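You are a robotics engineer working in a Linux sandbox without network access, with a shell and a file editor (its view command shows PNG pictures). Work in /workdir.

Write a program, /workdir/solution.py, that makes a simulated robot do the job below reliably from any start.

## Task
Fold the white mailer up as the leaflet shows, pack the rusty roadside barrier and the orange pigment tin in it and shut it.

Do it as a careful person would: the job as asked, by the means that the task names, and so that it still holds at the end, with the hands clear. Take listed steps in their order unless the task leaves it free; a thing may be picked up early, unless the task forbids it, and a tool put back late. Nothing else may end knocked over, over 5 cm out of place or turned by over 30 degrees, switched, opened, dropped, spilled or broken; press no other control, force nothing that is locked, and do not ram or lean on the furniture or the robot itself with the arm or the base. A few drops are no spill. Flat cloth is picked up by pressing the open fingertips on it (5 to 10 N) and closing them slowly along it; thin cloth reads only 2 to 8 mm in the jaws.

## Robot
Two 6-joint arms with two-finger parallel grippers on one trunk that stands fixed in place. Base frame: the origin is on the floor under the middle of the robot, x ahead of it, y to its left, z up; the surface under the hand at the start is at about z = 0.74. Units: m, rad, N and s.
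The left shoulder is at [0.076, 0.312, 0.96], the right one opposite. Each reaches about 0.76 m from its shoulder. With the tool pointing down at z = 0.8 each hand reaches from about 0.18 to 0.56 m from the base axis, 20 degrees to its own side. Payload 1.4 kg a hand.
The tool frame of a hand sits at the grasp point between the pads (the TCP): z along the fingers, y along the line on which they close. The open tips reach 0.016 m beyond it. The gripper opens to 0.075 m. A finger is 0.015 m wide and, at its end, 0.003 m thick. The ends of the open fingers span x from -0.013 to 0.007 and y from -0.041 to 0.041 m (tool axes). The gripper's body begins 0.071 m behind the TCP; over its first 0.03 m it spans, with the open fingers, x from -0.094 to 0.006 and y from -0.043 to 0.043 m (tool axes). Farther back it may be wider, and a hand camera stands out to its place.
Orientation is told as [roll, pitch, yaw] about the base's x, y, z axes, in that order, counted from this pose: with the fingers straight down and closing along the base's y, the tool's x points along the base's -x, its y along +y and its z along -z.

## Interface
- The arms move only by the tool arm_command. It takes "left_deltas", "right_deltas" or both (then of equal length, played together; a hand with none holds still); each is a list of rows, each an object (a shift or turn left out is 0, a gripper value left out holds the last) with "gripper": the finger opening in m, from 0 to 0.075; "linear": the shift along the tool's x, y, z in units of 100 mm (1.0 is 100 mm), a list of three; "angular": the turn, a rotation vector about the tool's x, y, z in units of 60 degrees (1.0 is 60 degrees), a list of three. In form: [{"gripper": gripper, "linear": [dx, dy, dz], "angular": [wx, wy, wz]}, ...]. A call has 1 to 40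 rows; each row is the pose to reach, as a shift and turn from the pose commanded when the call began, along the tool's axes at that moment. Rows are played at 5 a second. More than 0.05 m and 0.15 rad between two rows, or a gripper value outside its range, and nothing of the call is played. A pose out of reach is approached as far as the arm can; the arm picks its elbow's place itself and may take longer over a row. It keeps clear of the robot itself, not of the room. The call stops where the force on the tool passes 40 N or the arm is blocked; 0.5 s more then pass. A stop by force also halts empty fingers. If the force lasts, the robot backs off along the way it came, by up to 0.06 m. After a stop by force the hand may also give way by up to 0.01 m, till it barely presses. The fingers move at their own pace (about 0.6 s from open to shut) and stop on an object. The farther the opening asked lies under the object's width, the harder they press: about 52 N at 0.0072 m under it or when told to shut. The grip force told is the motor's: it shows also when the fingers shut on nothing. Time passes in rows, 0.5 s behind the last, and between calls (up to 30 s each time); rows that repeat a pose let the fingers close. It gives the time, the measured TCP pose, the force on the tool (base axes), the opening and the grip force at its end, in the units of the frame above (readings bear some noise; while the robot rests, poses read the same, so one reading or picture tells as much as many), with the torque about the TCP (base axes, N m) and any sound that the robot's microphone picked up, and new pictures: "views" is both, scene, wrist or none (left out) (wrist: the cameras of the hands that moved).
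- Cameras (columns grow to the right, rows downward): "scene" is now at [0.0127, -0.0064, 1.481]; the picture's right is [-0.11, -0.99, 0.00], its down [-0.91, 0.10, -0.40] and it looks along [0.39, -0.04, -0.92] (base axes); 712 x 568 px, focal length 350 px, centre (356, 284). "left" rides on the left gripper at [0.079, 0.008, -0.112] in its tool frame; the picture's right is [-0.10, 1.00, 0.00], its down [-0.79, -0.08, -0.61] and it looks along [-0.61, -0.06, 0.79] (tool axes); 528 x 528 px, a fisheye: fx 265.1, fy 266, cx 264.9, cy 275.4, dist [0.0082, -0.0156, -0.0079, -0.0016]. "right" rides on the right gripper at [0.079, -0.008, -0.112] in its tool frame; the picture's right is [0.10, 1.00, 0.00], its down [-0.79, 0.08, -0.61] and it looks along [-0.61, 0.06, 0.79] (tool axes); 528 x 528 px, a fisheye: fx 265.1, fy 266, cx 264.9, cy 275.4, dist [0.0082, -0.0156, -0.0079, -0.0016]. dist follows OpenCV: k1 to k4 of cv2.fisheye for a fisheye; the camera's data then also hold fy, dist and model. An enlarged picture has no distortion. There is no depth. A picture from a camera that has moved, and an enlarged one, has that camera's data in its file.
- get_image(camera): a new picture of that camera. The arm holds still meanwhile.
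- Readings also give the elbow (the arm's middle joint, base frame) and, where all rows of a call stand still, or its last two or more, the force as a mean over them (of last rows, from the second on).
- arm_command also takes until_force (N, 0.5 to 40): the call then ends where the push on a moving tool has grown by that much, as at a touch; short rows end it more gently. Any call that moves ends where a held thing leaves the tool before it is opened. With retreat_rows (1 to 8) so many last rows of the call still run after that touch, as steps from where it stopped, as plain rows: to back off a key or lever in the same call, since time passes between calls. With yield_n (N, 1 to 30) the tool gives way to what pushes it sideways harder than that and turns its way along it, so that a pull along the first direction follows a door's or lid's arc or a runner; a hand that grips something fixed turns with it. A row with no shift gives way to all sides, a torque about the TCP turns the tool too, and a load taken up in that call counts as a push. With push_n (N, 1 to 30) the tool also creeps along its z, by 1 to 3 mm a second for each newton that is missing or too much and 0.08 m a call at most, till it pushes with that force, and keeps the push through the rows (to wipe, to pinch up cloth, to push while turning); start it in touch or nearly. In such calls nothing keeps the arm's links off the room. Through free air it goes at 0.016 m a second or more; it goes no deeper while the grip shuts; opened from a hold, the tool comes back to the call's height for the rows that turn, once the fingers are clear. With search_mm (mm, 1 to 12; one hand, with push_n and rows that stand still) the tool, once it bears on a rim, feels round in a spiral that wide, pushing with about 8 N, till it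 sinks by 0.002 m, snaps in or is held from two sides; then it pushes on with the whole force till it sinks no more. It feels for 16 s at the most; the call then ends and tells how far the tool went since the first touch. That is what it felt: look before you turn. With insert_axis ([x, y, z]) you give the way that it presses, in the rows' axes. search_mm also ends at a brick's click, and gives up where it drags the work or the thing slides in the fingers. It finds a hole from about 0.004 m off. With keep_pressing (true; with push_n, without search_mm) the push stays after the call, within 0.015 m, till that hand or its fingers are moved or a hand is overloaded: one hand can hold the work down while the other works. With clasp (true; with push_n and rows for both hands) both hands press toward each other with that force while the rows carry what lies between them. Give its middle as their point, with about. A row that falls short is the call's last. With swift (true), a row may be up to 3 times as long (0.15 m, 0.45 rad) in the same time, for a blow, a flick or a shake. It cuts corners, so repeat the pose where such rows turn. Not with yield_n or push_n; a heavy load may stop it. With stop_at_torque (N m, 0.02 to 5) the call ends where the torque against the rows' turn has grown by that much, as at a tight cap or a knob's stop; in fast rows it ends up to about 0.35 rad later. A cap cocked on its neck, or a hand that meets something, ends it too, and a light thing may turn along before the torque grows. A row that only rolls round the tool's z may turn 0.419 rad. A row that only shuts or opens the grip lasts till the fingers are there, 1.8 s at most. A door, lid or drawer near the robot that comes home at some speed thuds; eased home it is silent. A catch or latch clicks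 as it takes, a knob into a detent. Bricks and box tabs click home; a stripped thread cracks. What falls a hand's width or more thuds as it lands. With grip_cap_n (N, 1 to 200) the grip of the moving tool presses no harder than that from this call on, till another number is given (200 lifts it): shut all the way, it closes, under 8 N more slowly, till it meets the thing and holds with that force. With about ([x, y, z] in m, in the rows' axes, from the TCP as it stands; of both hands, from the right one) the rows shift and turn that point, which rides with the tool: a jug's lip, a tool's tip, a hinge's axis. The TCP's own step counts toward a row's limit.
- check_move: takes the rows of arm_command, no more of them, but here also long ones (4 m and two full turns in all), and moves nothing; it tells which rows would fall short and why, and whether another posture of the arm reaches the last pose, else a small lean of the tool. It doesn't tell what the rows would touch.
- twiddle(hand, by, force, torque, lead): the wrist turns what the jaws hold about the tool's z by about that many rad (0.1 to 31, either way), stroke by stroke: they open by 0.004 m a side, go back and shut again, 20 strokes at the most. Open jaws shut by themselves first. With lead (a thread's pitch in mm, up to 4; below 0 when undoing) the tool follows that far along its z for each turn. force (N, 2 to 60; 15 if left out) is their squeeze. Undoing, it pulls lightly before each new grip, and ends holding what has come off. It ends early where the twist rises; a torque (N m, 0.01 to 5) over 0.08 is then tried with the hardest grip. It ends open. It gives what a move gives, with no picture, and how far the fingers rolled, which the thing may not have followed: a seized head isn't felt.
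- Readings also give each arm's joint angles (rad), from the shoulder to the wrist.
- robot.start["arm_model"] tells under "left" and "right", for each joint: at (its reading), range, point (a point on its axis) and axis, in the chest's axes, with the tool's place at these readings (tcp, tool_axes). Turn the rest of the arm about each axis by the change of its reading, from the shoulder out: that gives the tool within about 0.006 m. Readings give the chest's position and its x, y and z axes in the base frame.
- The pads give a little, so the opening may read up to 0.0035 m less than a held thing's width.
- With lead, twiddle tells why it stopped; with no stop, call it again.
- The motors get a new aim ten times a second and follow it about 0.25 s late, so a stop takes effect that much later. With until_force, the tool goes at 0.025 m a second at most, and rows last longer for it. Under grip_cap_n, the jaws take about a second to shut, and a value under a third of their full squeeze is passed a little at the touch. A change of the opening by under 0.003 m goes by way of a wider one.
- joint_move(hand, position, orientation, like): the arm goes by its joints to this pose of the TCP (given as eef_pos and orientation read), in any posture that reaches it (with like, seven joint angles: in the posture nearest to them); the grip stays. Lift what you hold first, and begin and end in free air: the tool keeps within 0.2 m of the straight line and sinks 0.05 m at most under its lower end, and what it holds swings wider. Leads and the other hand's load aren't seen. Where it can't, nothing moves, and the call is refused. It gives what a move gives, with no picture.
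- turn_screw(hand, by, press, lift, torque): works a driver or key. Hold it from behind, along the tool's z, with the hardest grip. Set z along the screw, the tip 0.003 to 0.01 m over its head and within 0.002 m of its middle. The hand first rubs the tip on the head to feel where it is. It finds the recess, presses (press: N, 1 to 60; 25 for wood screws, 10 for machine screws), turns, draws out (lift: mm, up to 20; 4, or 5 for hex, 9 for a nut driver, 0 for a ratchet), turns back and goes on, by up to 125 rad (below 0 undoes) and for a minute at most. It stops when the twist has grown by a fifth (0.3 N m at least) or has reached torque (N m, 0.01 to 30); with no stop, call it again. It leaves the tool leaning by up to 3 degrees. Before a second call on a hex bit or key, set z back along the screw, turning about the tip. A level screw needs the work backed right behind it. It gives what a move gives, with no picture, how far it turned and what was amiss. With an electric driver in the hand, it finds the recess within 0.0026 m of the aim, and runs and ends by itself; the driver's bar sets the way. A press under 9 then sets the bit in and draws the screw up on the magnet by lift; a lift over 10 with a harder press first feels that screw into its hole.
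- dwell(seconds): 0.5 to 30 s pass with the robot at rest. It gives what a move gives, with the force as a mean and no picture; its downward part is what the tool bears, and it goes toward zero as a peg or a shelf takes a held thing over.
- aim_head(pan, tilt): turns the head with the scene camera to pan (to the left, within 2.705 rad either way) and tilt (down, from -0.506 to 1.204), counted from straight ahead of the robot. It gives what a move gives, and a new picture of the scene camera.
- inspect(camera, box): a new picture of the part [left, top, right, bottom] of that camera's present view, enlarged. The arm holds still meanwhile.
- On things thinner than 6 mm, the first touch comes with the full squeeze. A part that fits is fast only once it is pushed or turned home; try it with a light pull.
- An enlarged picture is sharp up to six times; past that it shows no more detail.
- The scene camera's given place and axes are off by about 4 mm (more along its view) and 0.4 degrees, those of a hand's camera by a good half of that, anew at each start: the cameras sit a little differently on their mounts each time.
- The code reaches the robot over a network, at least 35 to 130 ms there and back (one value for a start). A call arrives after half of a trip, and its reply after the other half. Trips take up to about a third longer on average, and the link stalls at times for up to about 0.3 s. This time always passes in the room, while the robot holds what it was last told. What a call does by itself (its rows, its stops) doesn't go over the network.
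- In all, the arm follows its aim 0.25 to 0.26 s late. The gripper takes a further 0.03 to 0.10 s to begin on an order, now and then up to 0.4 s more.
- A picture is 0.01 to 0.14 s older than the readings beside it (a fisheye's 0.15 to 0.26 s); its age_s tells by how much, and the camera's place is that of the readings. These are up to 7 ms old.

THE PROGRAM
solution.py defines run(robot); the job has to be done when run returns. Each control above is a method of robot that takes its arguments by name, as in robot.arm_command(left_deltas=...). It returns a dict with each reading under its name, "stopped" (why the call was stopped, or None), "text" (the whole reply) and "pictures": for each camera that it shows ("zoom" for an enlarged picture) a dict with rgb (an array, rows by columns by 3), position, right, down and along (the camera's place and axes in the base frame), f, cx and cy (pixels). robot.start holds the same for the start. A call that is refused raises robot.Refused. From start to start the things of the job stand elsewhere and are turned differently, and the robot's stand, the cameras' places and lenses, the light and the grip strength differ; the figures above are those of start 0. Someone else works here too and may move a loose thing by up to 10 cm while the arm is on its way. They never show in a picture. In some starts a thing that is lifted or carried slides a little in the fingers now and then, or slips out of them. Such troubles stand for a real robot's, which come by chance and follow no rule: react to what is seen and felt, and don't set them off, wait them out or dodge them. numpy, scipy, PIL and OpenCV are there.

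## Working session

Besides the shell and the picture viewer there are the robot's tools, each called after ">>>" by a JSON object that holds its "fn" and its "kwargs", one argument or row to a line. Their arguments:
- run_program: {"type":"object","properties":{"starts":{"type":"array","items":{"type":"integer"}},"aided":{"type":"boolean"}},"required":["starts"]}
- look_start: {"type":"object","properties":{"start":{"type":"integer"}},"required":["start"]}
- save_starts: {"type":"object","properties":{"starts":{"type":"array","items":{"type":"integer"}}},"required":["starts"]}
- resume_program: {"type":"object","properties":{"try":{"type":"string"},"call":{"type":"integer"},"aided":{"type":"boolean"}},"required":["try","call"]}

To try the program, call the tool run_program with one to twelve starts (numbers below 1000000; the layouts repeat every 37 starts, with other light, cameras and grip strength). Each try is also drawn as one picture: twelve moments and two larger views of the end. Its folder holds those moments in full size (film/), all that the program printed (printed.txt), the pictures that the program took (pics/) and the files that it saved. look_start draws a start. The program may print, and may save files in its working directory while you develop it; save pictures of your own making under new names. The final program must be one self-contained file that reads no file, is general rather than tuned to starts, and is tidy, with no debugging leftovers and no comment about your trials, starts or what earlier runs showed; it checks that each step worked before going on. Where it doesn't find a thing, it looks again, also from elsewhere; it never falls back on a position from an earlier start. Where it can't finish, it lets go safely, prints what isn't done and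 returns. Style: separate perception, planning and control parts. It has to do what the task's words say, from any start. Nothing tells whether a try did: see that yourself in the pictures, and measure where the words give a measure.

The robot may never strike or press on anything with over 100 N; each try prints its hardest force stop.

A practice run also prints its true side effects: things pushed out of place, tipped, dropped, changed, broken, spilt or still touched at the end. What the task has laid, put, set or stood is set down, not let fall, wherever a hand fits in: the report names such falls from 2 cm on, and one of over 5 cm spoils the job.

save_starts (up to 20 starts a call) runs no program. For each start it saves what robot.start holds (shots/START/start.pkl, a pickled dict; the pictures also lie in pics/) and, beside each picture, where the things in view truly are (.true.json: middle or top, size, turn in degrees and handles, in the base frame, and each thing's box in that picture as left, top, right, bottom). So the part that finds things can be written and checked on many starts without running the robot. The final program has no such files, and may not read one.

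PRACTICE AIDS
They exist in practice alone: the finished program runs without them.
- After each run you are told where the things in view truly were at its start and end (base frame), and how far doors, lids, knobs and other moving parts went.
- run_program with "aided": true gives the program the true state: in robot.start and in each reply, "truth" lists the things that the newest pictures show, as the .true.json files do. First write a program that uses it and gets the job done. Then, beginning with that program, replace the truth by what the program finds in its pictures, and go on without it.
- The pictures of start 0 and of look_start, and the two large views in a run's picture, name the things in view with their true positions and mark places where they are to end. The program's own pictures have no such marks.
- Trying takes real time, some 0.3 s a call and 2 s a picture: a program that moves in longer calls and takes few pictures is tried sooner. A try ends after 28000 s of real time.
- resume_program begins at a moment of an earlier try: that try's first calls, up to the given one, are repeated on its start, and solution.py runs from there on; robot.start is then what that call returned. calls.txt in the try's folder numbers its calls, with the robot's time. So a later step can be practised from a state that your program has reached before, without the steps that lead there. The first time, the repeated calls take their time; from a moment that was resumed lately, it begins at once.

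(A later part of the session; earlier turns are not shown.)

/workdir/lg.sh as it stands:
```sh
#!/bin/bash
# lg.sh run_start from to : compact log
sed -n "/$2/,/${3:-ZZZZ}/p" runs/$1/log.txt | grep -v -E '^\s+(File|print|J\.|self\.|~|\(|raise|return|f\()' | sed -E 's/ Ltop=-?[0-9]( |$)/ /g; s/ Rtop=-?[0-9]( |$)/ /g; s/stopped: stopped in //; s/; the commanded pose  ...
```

```bash
cd /workdir && sed -n 28,60p dev/model.py; for r in 063_start19 063_start4 063_start13 064_start4 064_start3 064_start9; do echo $r; grep -E '\] (gripped|led|up|risen|over|rolled|seated|squeezed|down)' runs/$r/log.txt | awk '/front=/{match($0,/\[[0-9]+\] [a-z]+/); a=substr($0,RSTART,RLENGTH); match($0,/front=[0-9]+/); printf "%s %s; ", a, substr($0,RSTART,RLENGTH)}' | tail -c 420; echo; done
```

```text
        self.mask = np.zeros(size[::-1], np.uint8)
        cv2.fillPoly(self.mask, [np.round((self.outline - self.corner) * 2000).astype(np.int32)], 1)

    def holds(self, xy):
        i = np.round((xy - self.corner) * 2000).astype(int)
        inside = ((i >= 0) & (i < self.mask.shape[::-1])).all(-1)
        inside[inside] = self.mask[i[inside][:, 1], i[inside][:, 0]] > 0
        return inside


def blank_panels():
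    """X runs along the front wall, Y toward the lid, from the middle of the floor."""
    front_edge = mirrored([(94.8, -126.9)] + arc((0, -126.9), 10.8, 0, 75, 4))
    panels = [
        Panel("floor", None, (0, 0), (1, 0), [], mirrored([(98.3, -61.5), (98.3, 61.5)])),
        Panel("front", "floor", (0, -61.5), (0, -1), [front_edge], front_edge + [(-94.8, -61.5), (94.8, -61.5)]),
        Panel("back", "floor", (0, 61.5), (0, 1), [], mirrored([(94.8, 61.5), (94.8, 126.5)])),
        Panel("lid", "back", (0, 126.5), (0, 1), [], mirrored([(87.5, 126.5), (87.5, 246.5)])),
        Panel("flap", "lid", (0, 246.5), (0, 1), [mirrored([(83.1, 248.5)] + arc((61.1, 285), 22, 0, 90))]),
    ]
    for side, s in (("left", -1), ("right", 1)):
        def line(points, t=1):
            return [(s * x, t * y) for x, y in points]

        def both(points):
            return line(points) + line(points[::-1], -1)
        for end, t in (("front", -1), ("back", 1)):
            ear = line([(97, 65), (149.5, 65), (153.5, 69), (153.5, 109), (128.5, 122.8), (97, 124.8)], t)
            panels.append(Panel(f"{side} {end} ear", end, (s * 94.8, t * 94.5), (s, 0), [ear],
                                line([(94.8, 65)], t) + ear + line([(94.8, 125)], t)))
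        inner = both([(170.1, 59), (234.7, 56.3)])
        rim = line([(171, 59), (234.7, 56.3), (234.7, 45)])
        wing = line([(89, 129.5), (104, 134.4), (120, 146.3), (133, 162), (144, 181), (144, 221.2), (89, 241)])
063_start19
 [226] gripped front=59; [227] led front=53; [235] gripped front=48; [271] gripped front=60; [272] led front=53; [286] upright front=85; [304] upright front=88; [317] gripped front=88; [319] led front=89; [327] gripped front=87; [329] led front=90; [342] led front=81; [359] rolled front=78; [402] gripped front=81; [416] led front=79; [478] gripped front=84; [479] led front=89; [493] led front=87; [628] led front=89; 
063_start4
[209] gripped front=32; [228] gripped front=58; [229] led front=51; [237] gripped front=44; [274] gripped front=59; [275] led front=52; [290] upright front=86; [308] upright front=88; [321] gripped front=88; [347] led front=80; [426] rolled front=82; 
063_start13
[257] gripped front=31; [275] gripped front=58; [276] led front=52; [284] gripped front=46; [320] gripped front=59; [321] led front=53; [335] upright front=85; [353] upright front=88; [368] gripped front=87; [370] led front=90; [378] gripped front=87; [380] led front=89; [393] led front=80; [450] gripped front=76; 
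064_start4
[146] gripped front=56; [147] led front=52; [155] gripped front=59; [156] led front=52; [233] gripped front=58; [234] led front=52; [242] gripped front=49; [260] gripped front=59; [261] led front=52; [275] upright front=87; [290] gripped front=88; [292] led front=90; [300] gripped front=87; [302] led front=90; [315] led front=77; [375] gripped front=75; 
064_start3
] gripped front=34; [240] led front=26; [248] gripped front=57; [249] led front=52; [257] gripped front=60; [258] led front=54; [266] gripped front=48; [275] gripped front=59; [276] led front=54; [284] gripped front=49; [293] gripped front=60; [294] led front=53; [308] upright front=86; [321] gripped front=88; [323] led front=90; [331] gripped front=88; [333] led front=90; [346] led front=76; [433] gripped front=74; 
064_start9
[155] gripped front=58; [156] led front=52; [253] gripped front=60; [254] led front=52; [262] gripped front=48; [280] gripped front=58; [281] led front=51; [289] gripped front=59; [290] led front=52; [304] upright front=86; [317] gripped front=88; [319] led front=90; [327] gripped front=87; [342] led front=77; [384] gripped front=75; 
```

View /workdir/runs/064_start4/ov330.jpg

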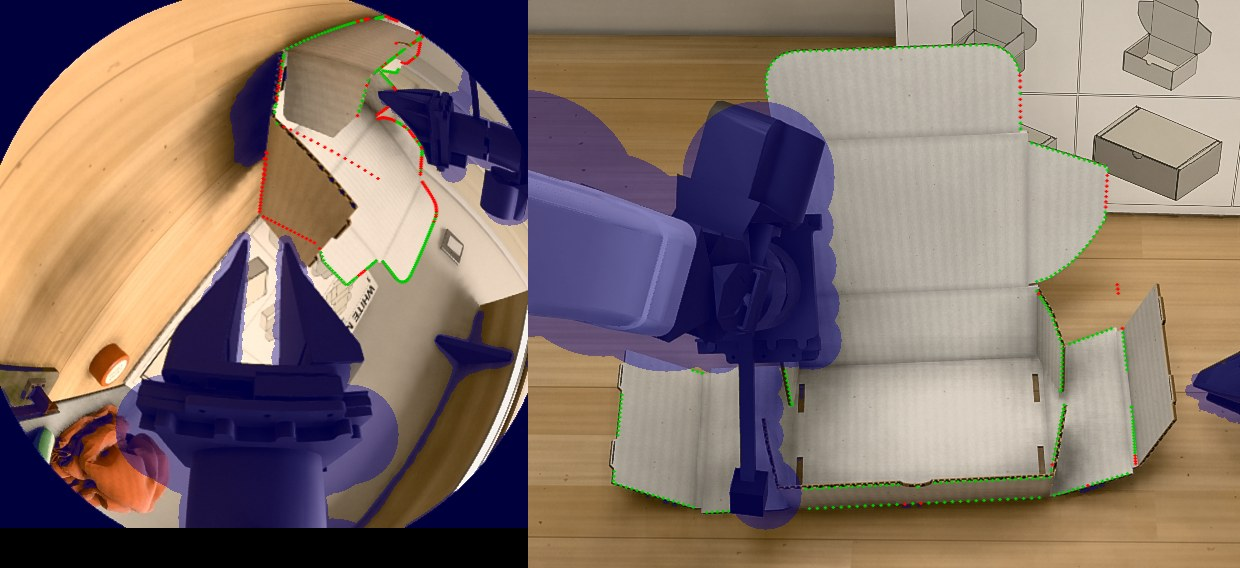

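```bash
cd /workdir && for r in 063_start19 063_start4 063_start13 063_start8 063_start1 064_start4 064_start3; do echo $r; grep -E '\] (pressed|upright) ' -A1 runs/$r/log.txt | grep -E 'pressed|look' | cut -c1-150; done; grep -E '\] (pressed|upright)' runs/04[0-3]_*/log.txt | cut -c1-170 | tail -12
```

```text
063_start19
  [287] pressed L tip[-3, -10, 23] err[-2, -10, 18] w=29.1 F[-2, -4, 24] | front=145 Lfe=-18 Rfe=-18 @415,77,-87
  [293] look 452/491 front=80 back=39 Lfe=-7 Lbe=75 Linner=42 Rfe=-7 Rbe=77 Rtop=-4 Rinner=46 @408,77,-87 | true: Rtop=1 Rinner=41 417,77,-87
  [305] pressed L tip[0, -7, 24] err[0, -8, 19] w=28.1 F[-1, -4, 24] | front=147 Lfe=-22 Rfe=-22 @419,78,-88
  [311] look 466/500 front=84 back=39 Lfe=-9 Lbe=75 Linner=42 Rfe=-9 Rbe=77 Rtop=-4 Rinner=46 @411,78,-89 | true: Rtop=1 Rinner=41 420,78,-89
063_start4
  [291] pressed L tip[-3, -12, 23] err[-4, -12, 18] w=29.3 F[-3, -3, 23] | front=145 Lfe=-17 Rfe=-17 @434,73,-82
  [297] look 416/455 front=81 back=39 Lfe=-6 Lbe=76 Ltop=-5 Linner=48 Rfe=-6 Rbe=75 Rinner=39 @432,84,-80 | true:  436,73,-82
  [309] pressed L tip[-1, -13, 23] err[-1, -11, 18] w=31.7 F[-1, -3, 25] | front=146 Lfe=-20 Rfe=-20 @437,74,-82
  [315] look 431/468 front=84 back=39 Lfe=-8 Lbe=76 Ltop=-5 Linner=47 Rfe=-8 Rbe=74 Rinner=39 @436,85,-81 | true: Ltop=0 439,74,-83
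063_start13
  [336] pressed L tip[-2, -15, 26] err[-2, -14, 20] w=29.2 F[0, -2, 26] | front=144 Lfe=-15 Rfe=-15 @429,102,-73
  [342] look 446/466 front=79 back=39 Lfe=-6 Lbe=76 Ltop=-6 Linner=48 Rfe=-6 Rbe=75 Rtop=-4 Rinner=39 @429,95,-74 | true: Ltop=0 Rtop=0 Rinner=34 431,
  [354] pressed L tip[-1, -9, 26] err[1, -9, 21] w=29.0 F[-2, -4, 23] | front=146 Lfe=-21 Rfe=-21 @432,103,-74
063_start8
  [330] pressed L tip[-5, -6, 25] err[-5, -7, 20] w=29.0 F[-3, -5, 25] | front=145 Lfe=-16 Rfe=-16 @425,87,-80
  [336] look 412/428 front=80 back=38 Lfe=-6 Lbe=76 Linner=47 Rfe=-6 Rbe=75 Rtop=-5 Rinner=35 @433,87,-81 | true: Rtop=1 Rinner=29 427,88,-81
  [348] pressed L tip[-4, -12, 23] err[-3, -10, 18] w=30.8 F[2, -2, 24] | front=146 Lfe=-20 Rfe=-20 @430,90,-82
  [354] look 442/467 front=84 back=38 Lfe=-8 Lbe=76 Linner=47 Rfe=-8 Rbe=75 Rtop=-5 Rinner=34 @437,90,-83 | true: Rtop=1 Rinner=29 431,90,-83
063_start1
  [330] pressed L tip[-4, -13, 23] err[-4, -12, 18] w=29.9 F[2, -3, 22] | front=144 Lfe=-14 Rfe=-14 @408,150,-70
  [350] pressed L tip[2, -9, 26] err[3, -8, 21] w=29.9 F[-1, -4, 24] | front=146 Lfe=-18 Rfe=-18 @429,158,-73
  [356] look 443/497 front=83 back=32 Lfe=-7 Lbe=77 Ltop=-4 Linner=39 Rfe=-7 Rbe=73 Rtop=-11 Rinner=46 @426,177,-71 | true: Rtop=1 Rinner=35 431,159,-
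064_start4
  [276] pressed L tip[-6, -10, 25] err[-7, -10, 20] w=29.0 F[1, -2, 23] | front=145 Lfe=-15 Rfe=-15 @435,67,-86
064_start3
  [309] pressed L tip[-4, -7, 27] err[-4, -6, 22] w=30.4 F[-2, -4, 24] | front=145 Lfe=-15 Rfe=-15 @429,80,-82
  [315] look 457/486 front=79 back=35 Lfe=-6 Lbe=76 Linner=40 Rfe=-6 Rbe=76 Rtop=-4 Rinner=35 @428,75,-84 | true: Rtop=1 Rinner=30 430,80,-83
```

```bash
cd /workdir && for s in 0 1 2 3 4 5 6 7 8 9 13 16; do echo "$s $(sed -n 2p runs/064_start$s/log.txt | cut -c1-200)"; done; W=190 ./lg.sh 064_start7 '>> aside' '>> edges'; sed -n 1,69p dev/survey.py
```

```text
0 [ 0.31   0.9   -0.445  0.465]  @455,140,-52 {'next table': ([0.6, -0.775, 0.74], 0), 'leaflet': ([0.817, -0.224, 0.849], 3)}
1 [ 0.175  0.725 -0.33   0.56 ]  @370,285,-112 {'next table': ([0.6, -0.66, 0.74], 0), 'leaflet': ([0.663, -0.155, 0.849], -2)}
2 [ 0.265  0.845 -0.485  0.42 ]  @435,180,-40 {'next table': ([0.6, -0.815, 0.74], 0), 'leaflet': ([0.728, -0.224, 0.849], -5)}
3 [ 0.265  0.815 -0.485  0.415]  @430,150,-108 {'next table': ([0.6, -0.815, 0.74], 0), 'leaflet': ([0.719, -0.278, 0.849], 5)}
4 [ 0.265  0.87  -0.335  0.575]  @460,225,-68 {'next table': ([0.6, -0.665, 0.74], 0), 'leaflet': ([0.78, -0.124, 0.849], -2)}
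5 [ 0.21   0.785 -0.33   0.575]  @350,275,-104 {'next table': ([0.6, -0.66, 0.74], 0), 'leaflet': ([0.711, -0.123, 0.849], -4)}
6 [ 0.21   0.76  -0.375  0.52 ]  @455,200,12 {'next table': ([0.6, -0.705, 0.74], 0), 'leaflet': ([0.66, -0.145, 0.849], 0)}
7 [ 0.2    0.75  -0.28   0.625]  @300,375,-84 {'next table': ([0.6, -0.61, 0.74], 0), 'leaflet': ([0.646, -0.054, 0.849], -2)}
8 [ 0.31   0.895 -0.385  0.515]  @500,220,-68 {'next table': ([0.6, -0.715, 0.74], 0), 'leaflet': ([0.823, -0.173, 0.849], 1)}
9 [ 0.31   0.905 -0.38   0.525]  @450,200,-72 {'next table': ([0.6, -0.71, 0.74], 0), 'leaflet': ([0.787, -0.148, 0.849], 9)}
13 [ 0.2    0.785 -0.43   0.465]  @435,175,-100 {'next table': ([0.6, -0.76, 0.74], 0), 'leaflet': ([0.689, -0.228, 0.849], 3)}
16 [ 0.17   0.735 -0.33   0.57 ]  @310,290,-60 {'next table': ([0.6, -0.66, 0.74], 0), 'leaflet': ([0.662, -0.072, 0.849], -1)}
>> aside
plan(1) the barrier R 0.0 turn=-149 end=-8 lean=-0
[47] picked R tip[480, -2, -3] err[2, -2, -3] w=35.3 F[-1, 2, 2] |  @291,370,-86
[52] set R tip[619, -44, -1] err[0, -2, -1] w=35.3 F[0, 0, 1] |  @291,370,-86
left at [ 0.296 -0.238  0.754] [ 0.296 -0.239  0.752] 172.0
plan(1) the tin R 0.0 turn=30 end=45 lean=-0
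[63] picked R tip[330, -13, 3] err[2, -1, -1] w=39.8 F[-1, 2, 0] |  @291,370,-86
[70] set R tip[644, 94, 2] err[-1, -2, -2] w=39.8 F[0, -2, 2] |  @291,370,-86
left at [ 0.434 -0.242  0.749] [ 0.435 -0.244  0.749] 0.0
{'barrier': ([0.296, -0.239, 0.752], 172), 'tin': ([0.435, -0.244, 0.75], 0)} [([0.29, -0.248, 0.752], 168.0, 0), ([0.427, -0.262, 0.749], -123.0, 0)]
== aside call 73 t=173 real=391
>> edges


class Overhead:
    """A picture as seen from straight above: rows run along the base's x, columns along its y."""

    def __init__(self, view, low, high, cell, height=TABLE):
        self.low, self.cell = np.array(low, float), cell
        x, y = np.meshgrid(np.arange(low[0], high[0], cell), np.arange(low[1], high[1], cell), indexing="ij")
        pixels = view.project(vector(x, y, height))
        self.seen = view.sees(pixels)
        self.colour = np.log(view.sample(view.rgb, pixels).astype(np.float32) + 6)
        self.xy = vector(x, y)

    def tones(self, wood):
        """Against the table's wood: how much lighter, redder and bluer each cell is."""
        red, green, blue = np.moveaxis(cv2.GaussianBlur(self.colour, (0, 0), 0.8) - wood, -1, 0)
        return green, red - green, blue - green


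def blobs(mask, opening=1, closing=1):
    mask = cv2.morphologyEx(mask.astype(np.uint8), cv2.MORPH_CLOSE, np.ones((closing, closing)))
    count, labels = cv2.connectedComponents(cv2.morphologyEx(mask, cv2.MORPH_OPEN, np.ones((opening, opening))))
    return sorted((labels == i for i in range(1, count)), key=lambda blob: -blob.sum())


def wood_colour(top):
    red, green, blue = np.moveaxis(top.colour, -1, 0)
    brown = top.seen & (green - blue > 0.2) & (red - green > 0.08) & (red - green < green - blue)
    brown &= green > np.percentile(green[top.seen], 35)
    return np.median(top.colour[blobs(brown, 5)[0]], 0) if brown.sum() > 500 else None


def find_table(top, wood):
    """The near, far, right and left edge of the table as far as it shows."""
    light, red, blue = top.tones(wood)
    bare = top.seen & (np.abs(light) < 0.35) & (np.abs(red) < 0.07) & (np.abs(blue) < 0.11)
    xy = top.xy[np.any(blobs(bare, 5)[:3], 0)]
    (near, right), (far, left) = np.percentile(xy, [0.2, 99.8], axis=0)
    return near, far, right, left


def covered_by(mailer, view, top, margin):
    """The cells of an overhead picture that the mailer hides."""
    mask = np.zeros(top.seen.shape, np.uint8)
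    for p, (R, t) in zip(PANELS, mailer.frames):
        corners = view.on_plane(view.project(p.outline @ R[:, :2].T + t), TABLE)
        cv2.fillPoly(mask, [np.round((corners[:, 1::-1] - top.low[::-1]) / top.cell).astype(np.int32)], 1)
    return cv2.dilate(mask, np.ones((2 * int(margin / top.cell) + 1,) * 2)) > 0


def find_mailer(view, wood, mailer, count=1):
    """Places at which a mailer of this shape is pale where the wood round it is not, the best first."""
    cell, half = 0.005, 90
    top = Overhead(view, (0.1, -0.35), (0.75, 0.65), cell)
    frame = Overhead(view, mailer.origin[:2] - half * cell, mailer.origin[:2] + (half + 0.5) * cell, cell)
    light, _, blue = top.tones(wood)
    pale = np.clip(np.minimum((blue - 0.06) / 0.08, (light + blue + 0.45) / 0.15), 0, 1)
    pale = np.pad(np.where(top.seen & (light > -0.9), 2 * pale - 1, 0), half).astype(np.float32)
    found = []
    for yaw in range(-180, 180, 4):
        shape = covered_by(mailer.laid(*mailer.origin[:2], yaw), view, frame, 0).astype(np.float32)
        ring = cv2.dilate(shape, np.ones((9, 9))) - shape
        match = cv2.matchTemplate(pale, shape / shape.sum() - ring / ring.sum(), cv2.TM_CCORR) / 2
        found.append((match.max(), *top.xy.reshape(-1, 2)[match.argmax()], yaw))
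    found = np.array(found)
    peaks = found[(found[:, 0] >= np.roll(found[:, 0], 1)) & (found[:, 0] >= np.roll(found[:, 0], -1))]
    return [mailer.laid(*pose) for score, *pose in sorted(peaks.tolist(), reverse=True)[:count] if score > 0.35]
```

View /workdir/runs/064_start7/film.png

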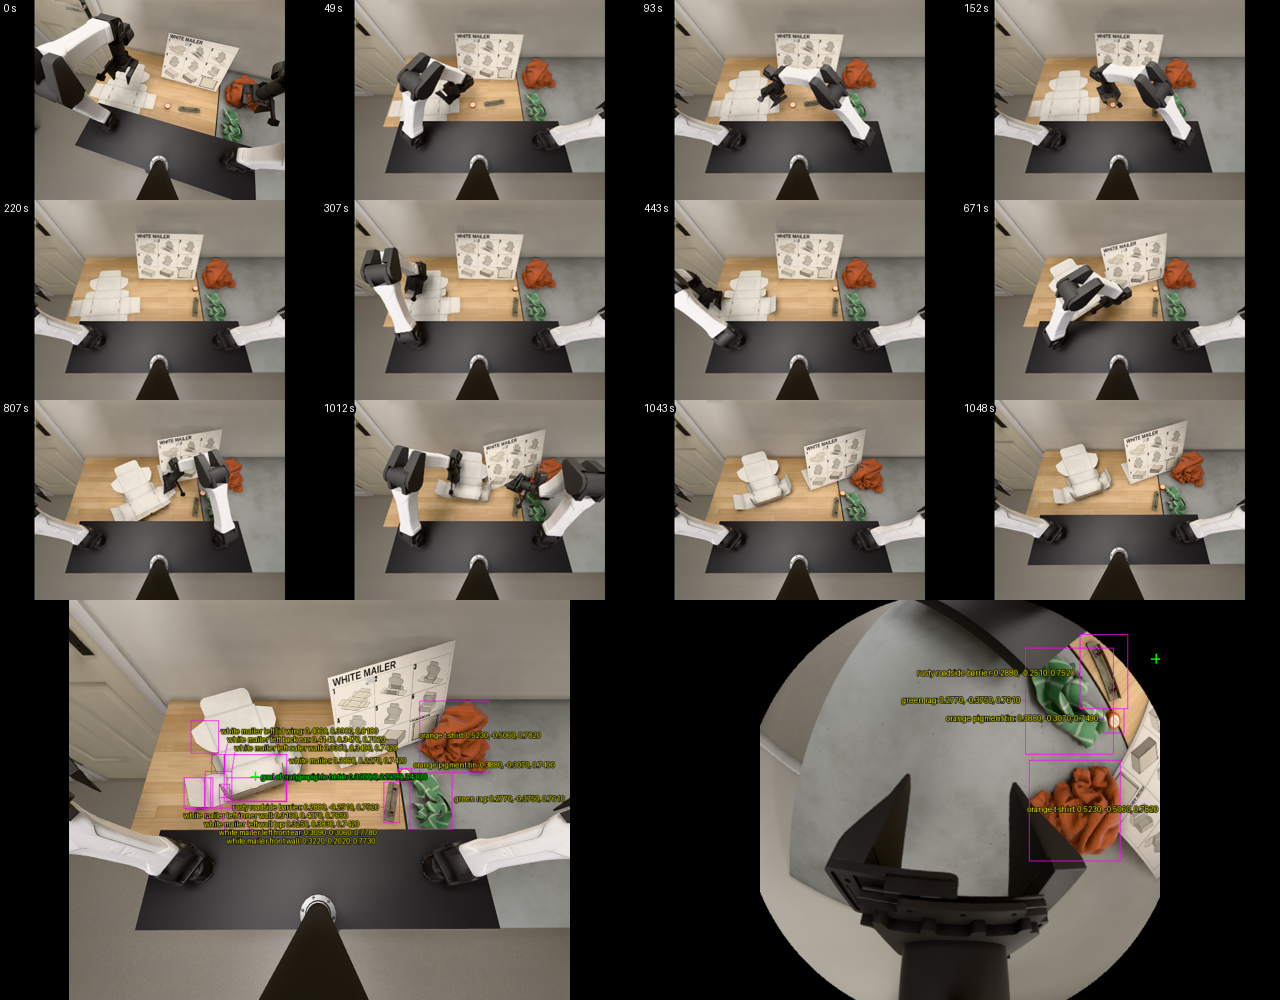

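```bash
cd /workdir; wc -l dev/{core,model,vision,survey,plan,strokes,moves,ctrl,eyes,work,skills,job,dbg,e27}.py
```

```text
   153 dev/core.py
   180 dev/model.py
   226 dev/vision.py
   162 dev/survey.py
   306 dev/plan.py
   277 dev/strokes.py
   199 dev/moves.py
   151 dev/ctrl.py
   145 dev/eyes.py
   234 dev/work.py
   216 dev/skills.py
   268 dev/job.py
   110 dev/dbg.py
     7 dev/e27.py
  2634 total
```

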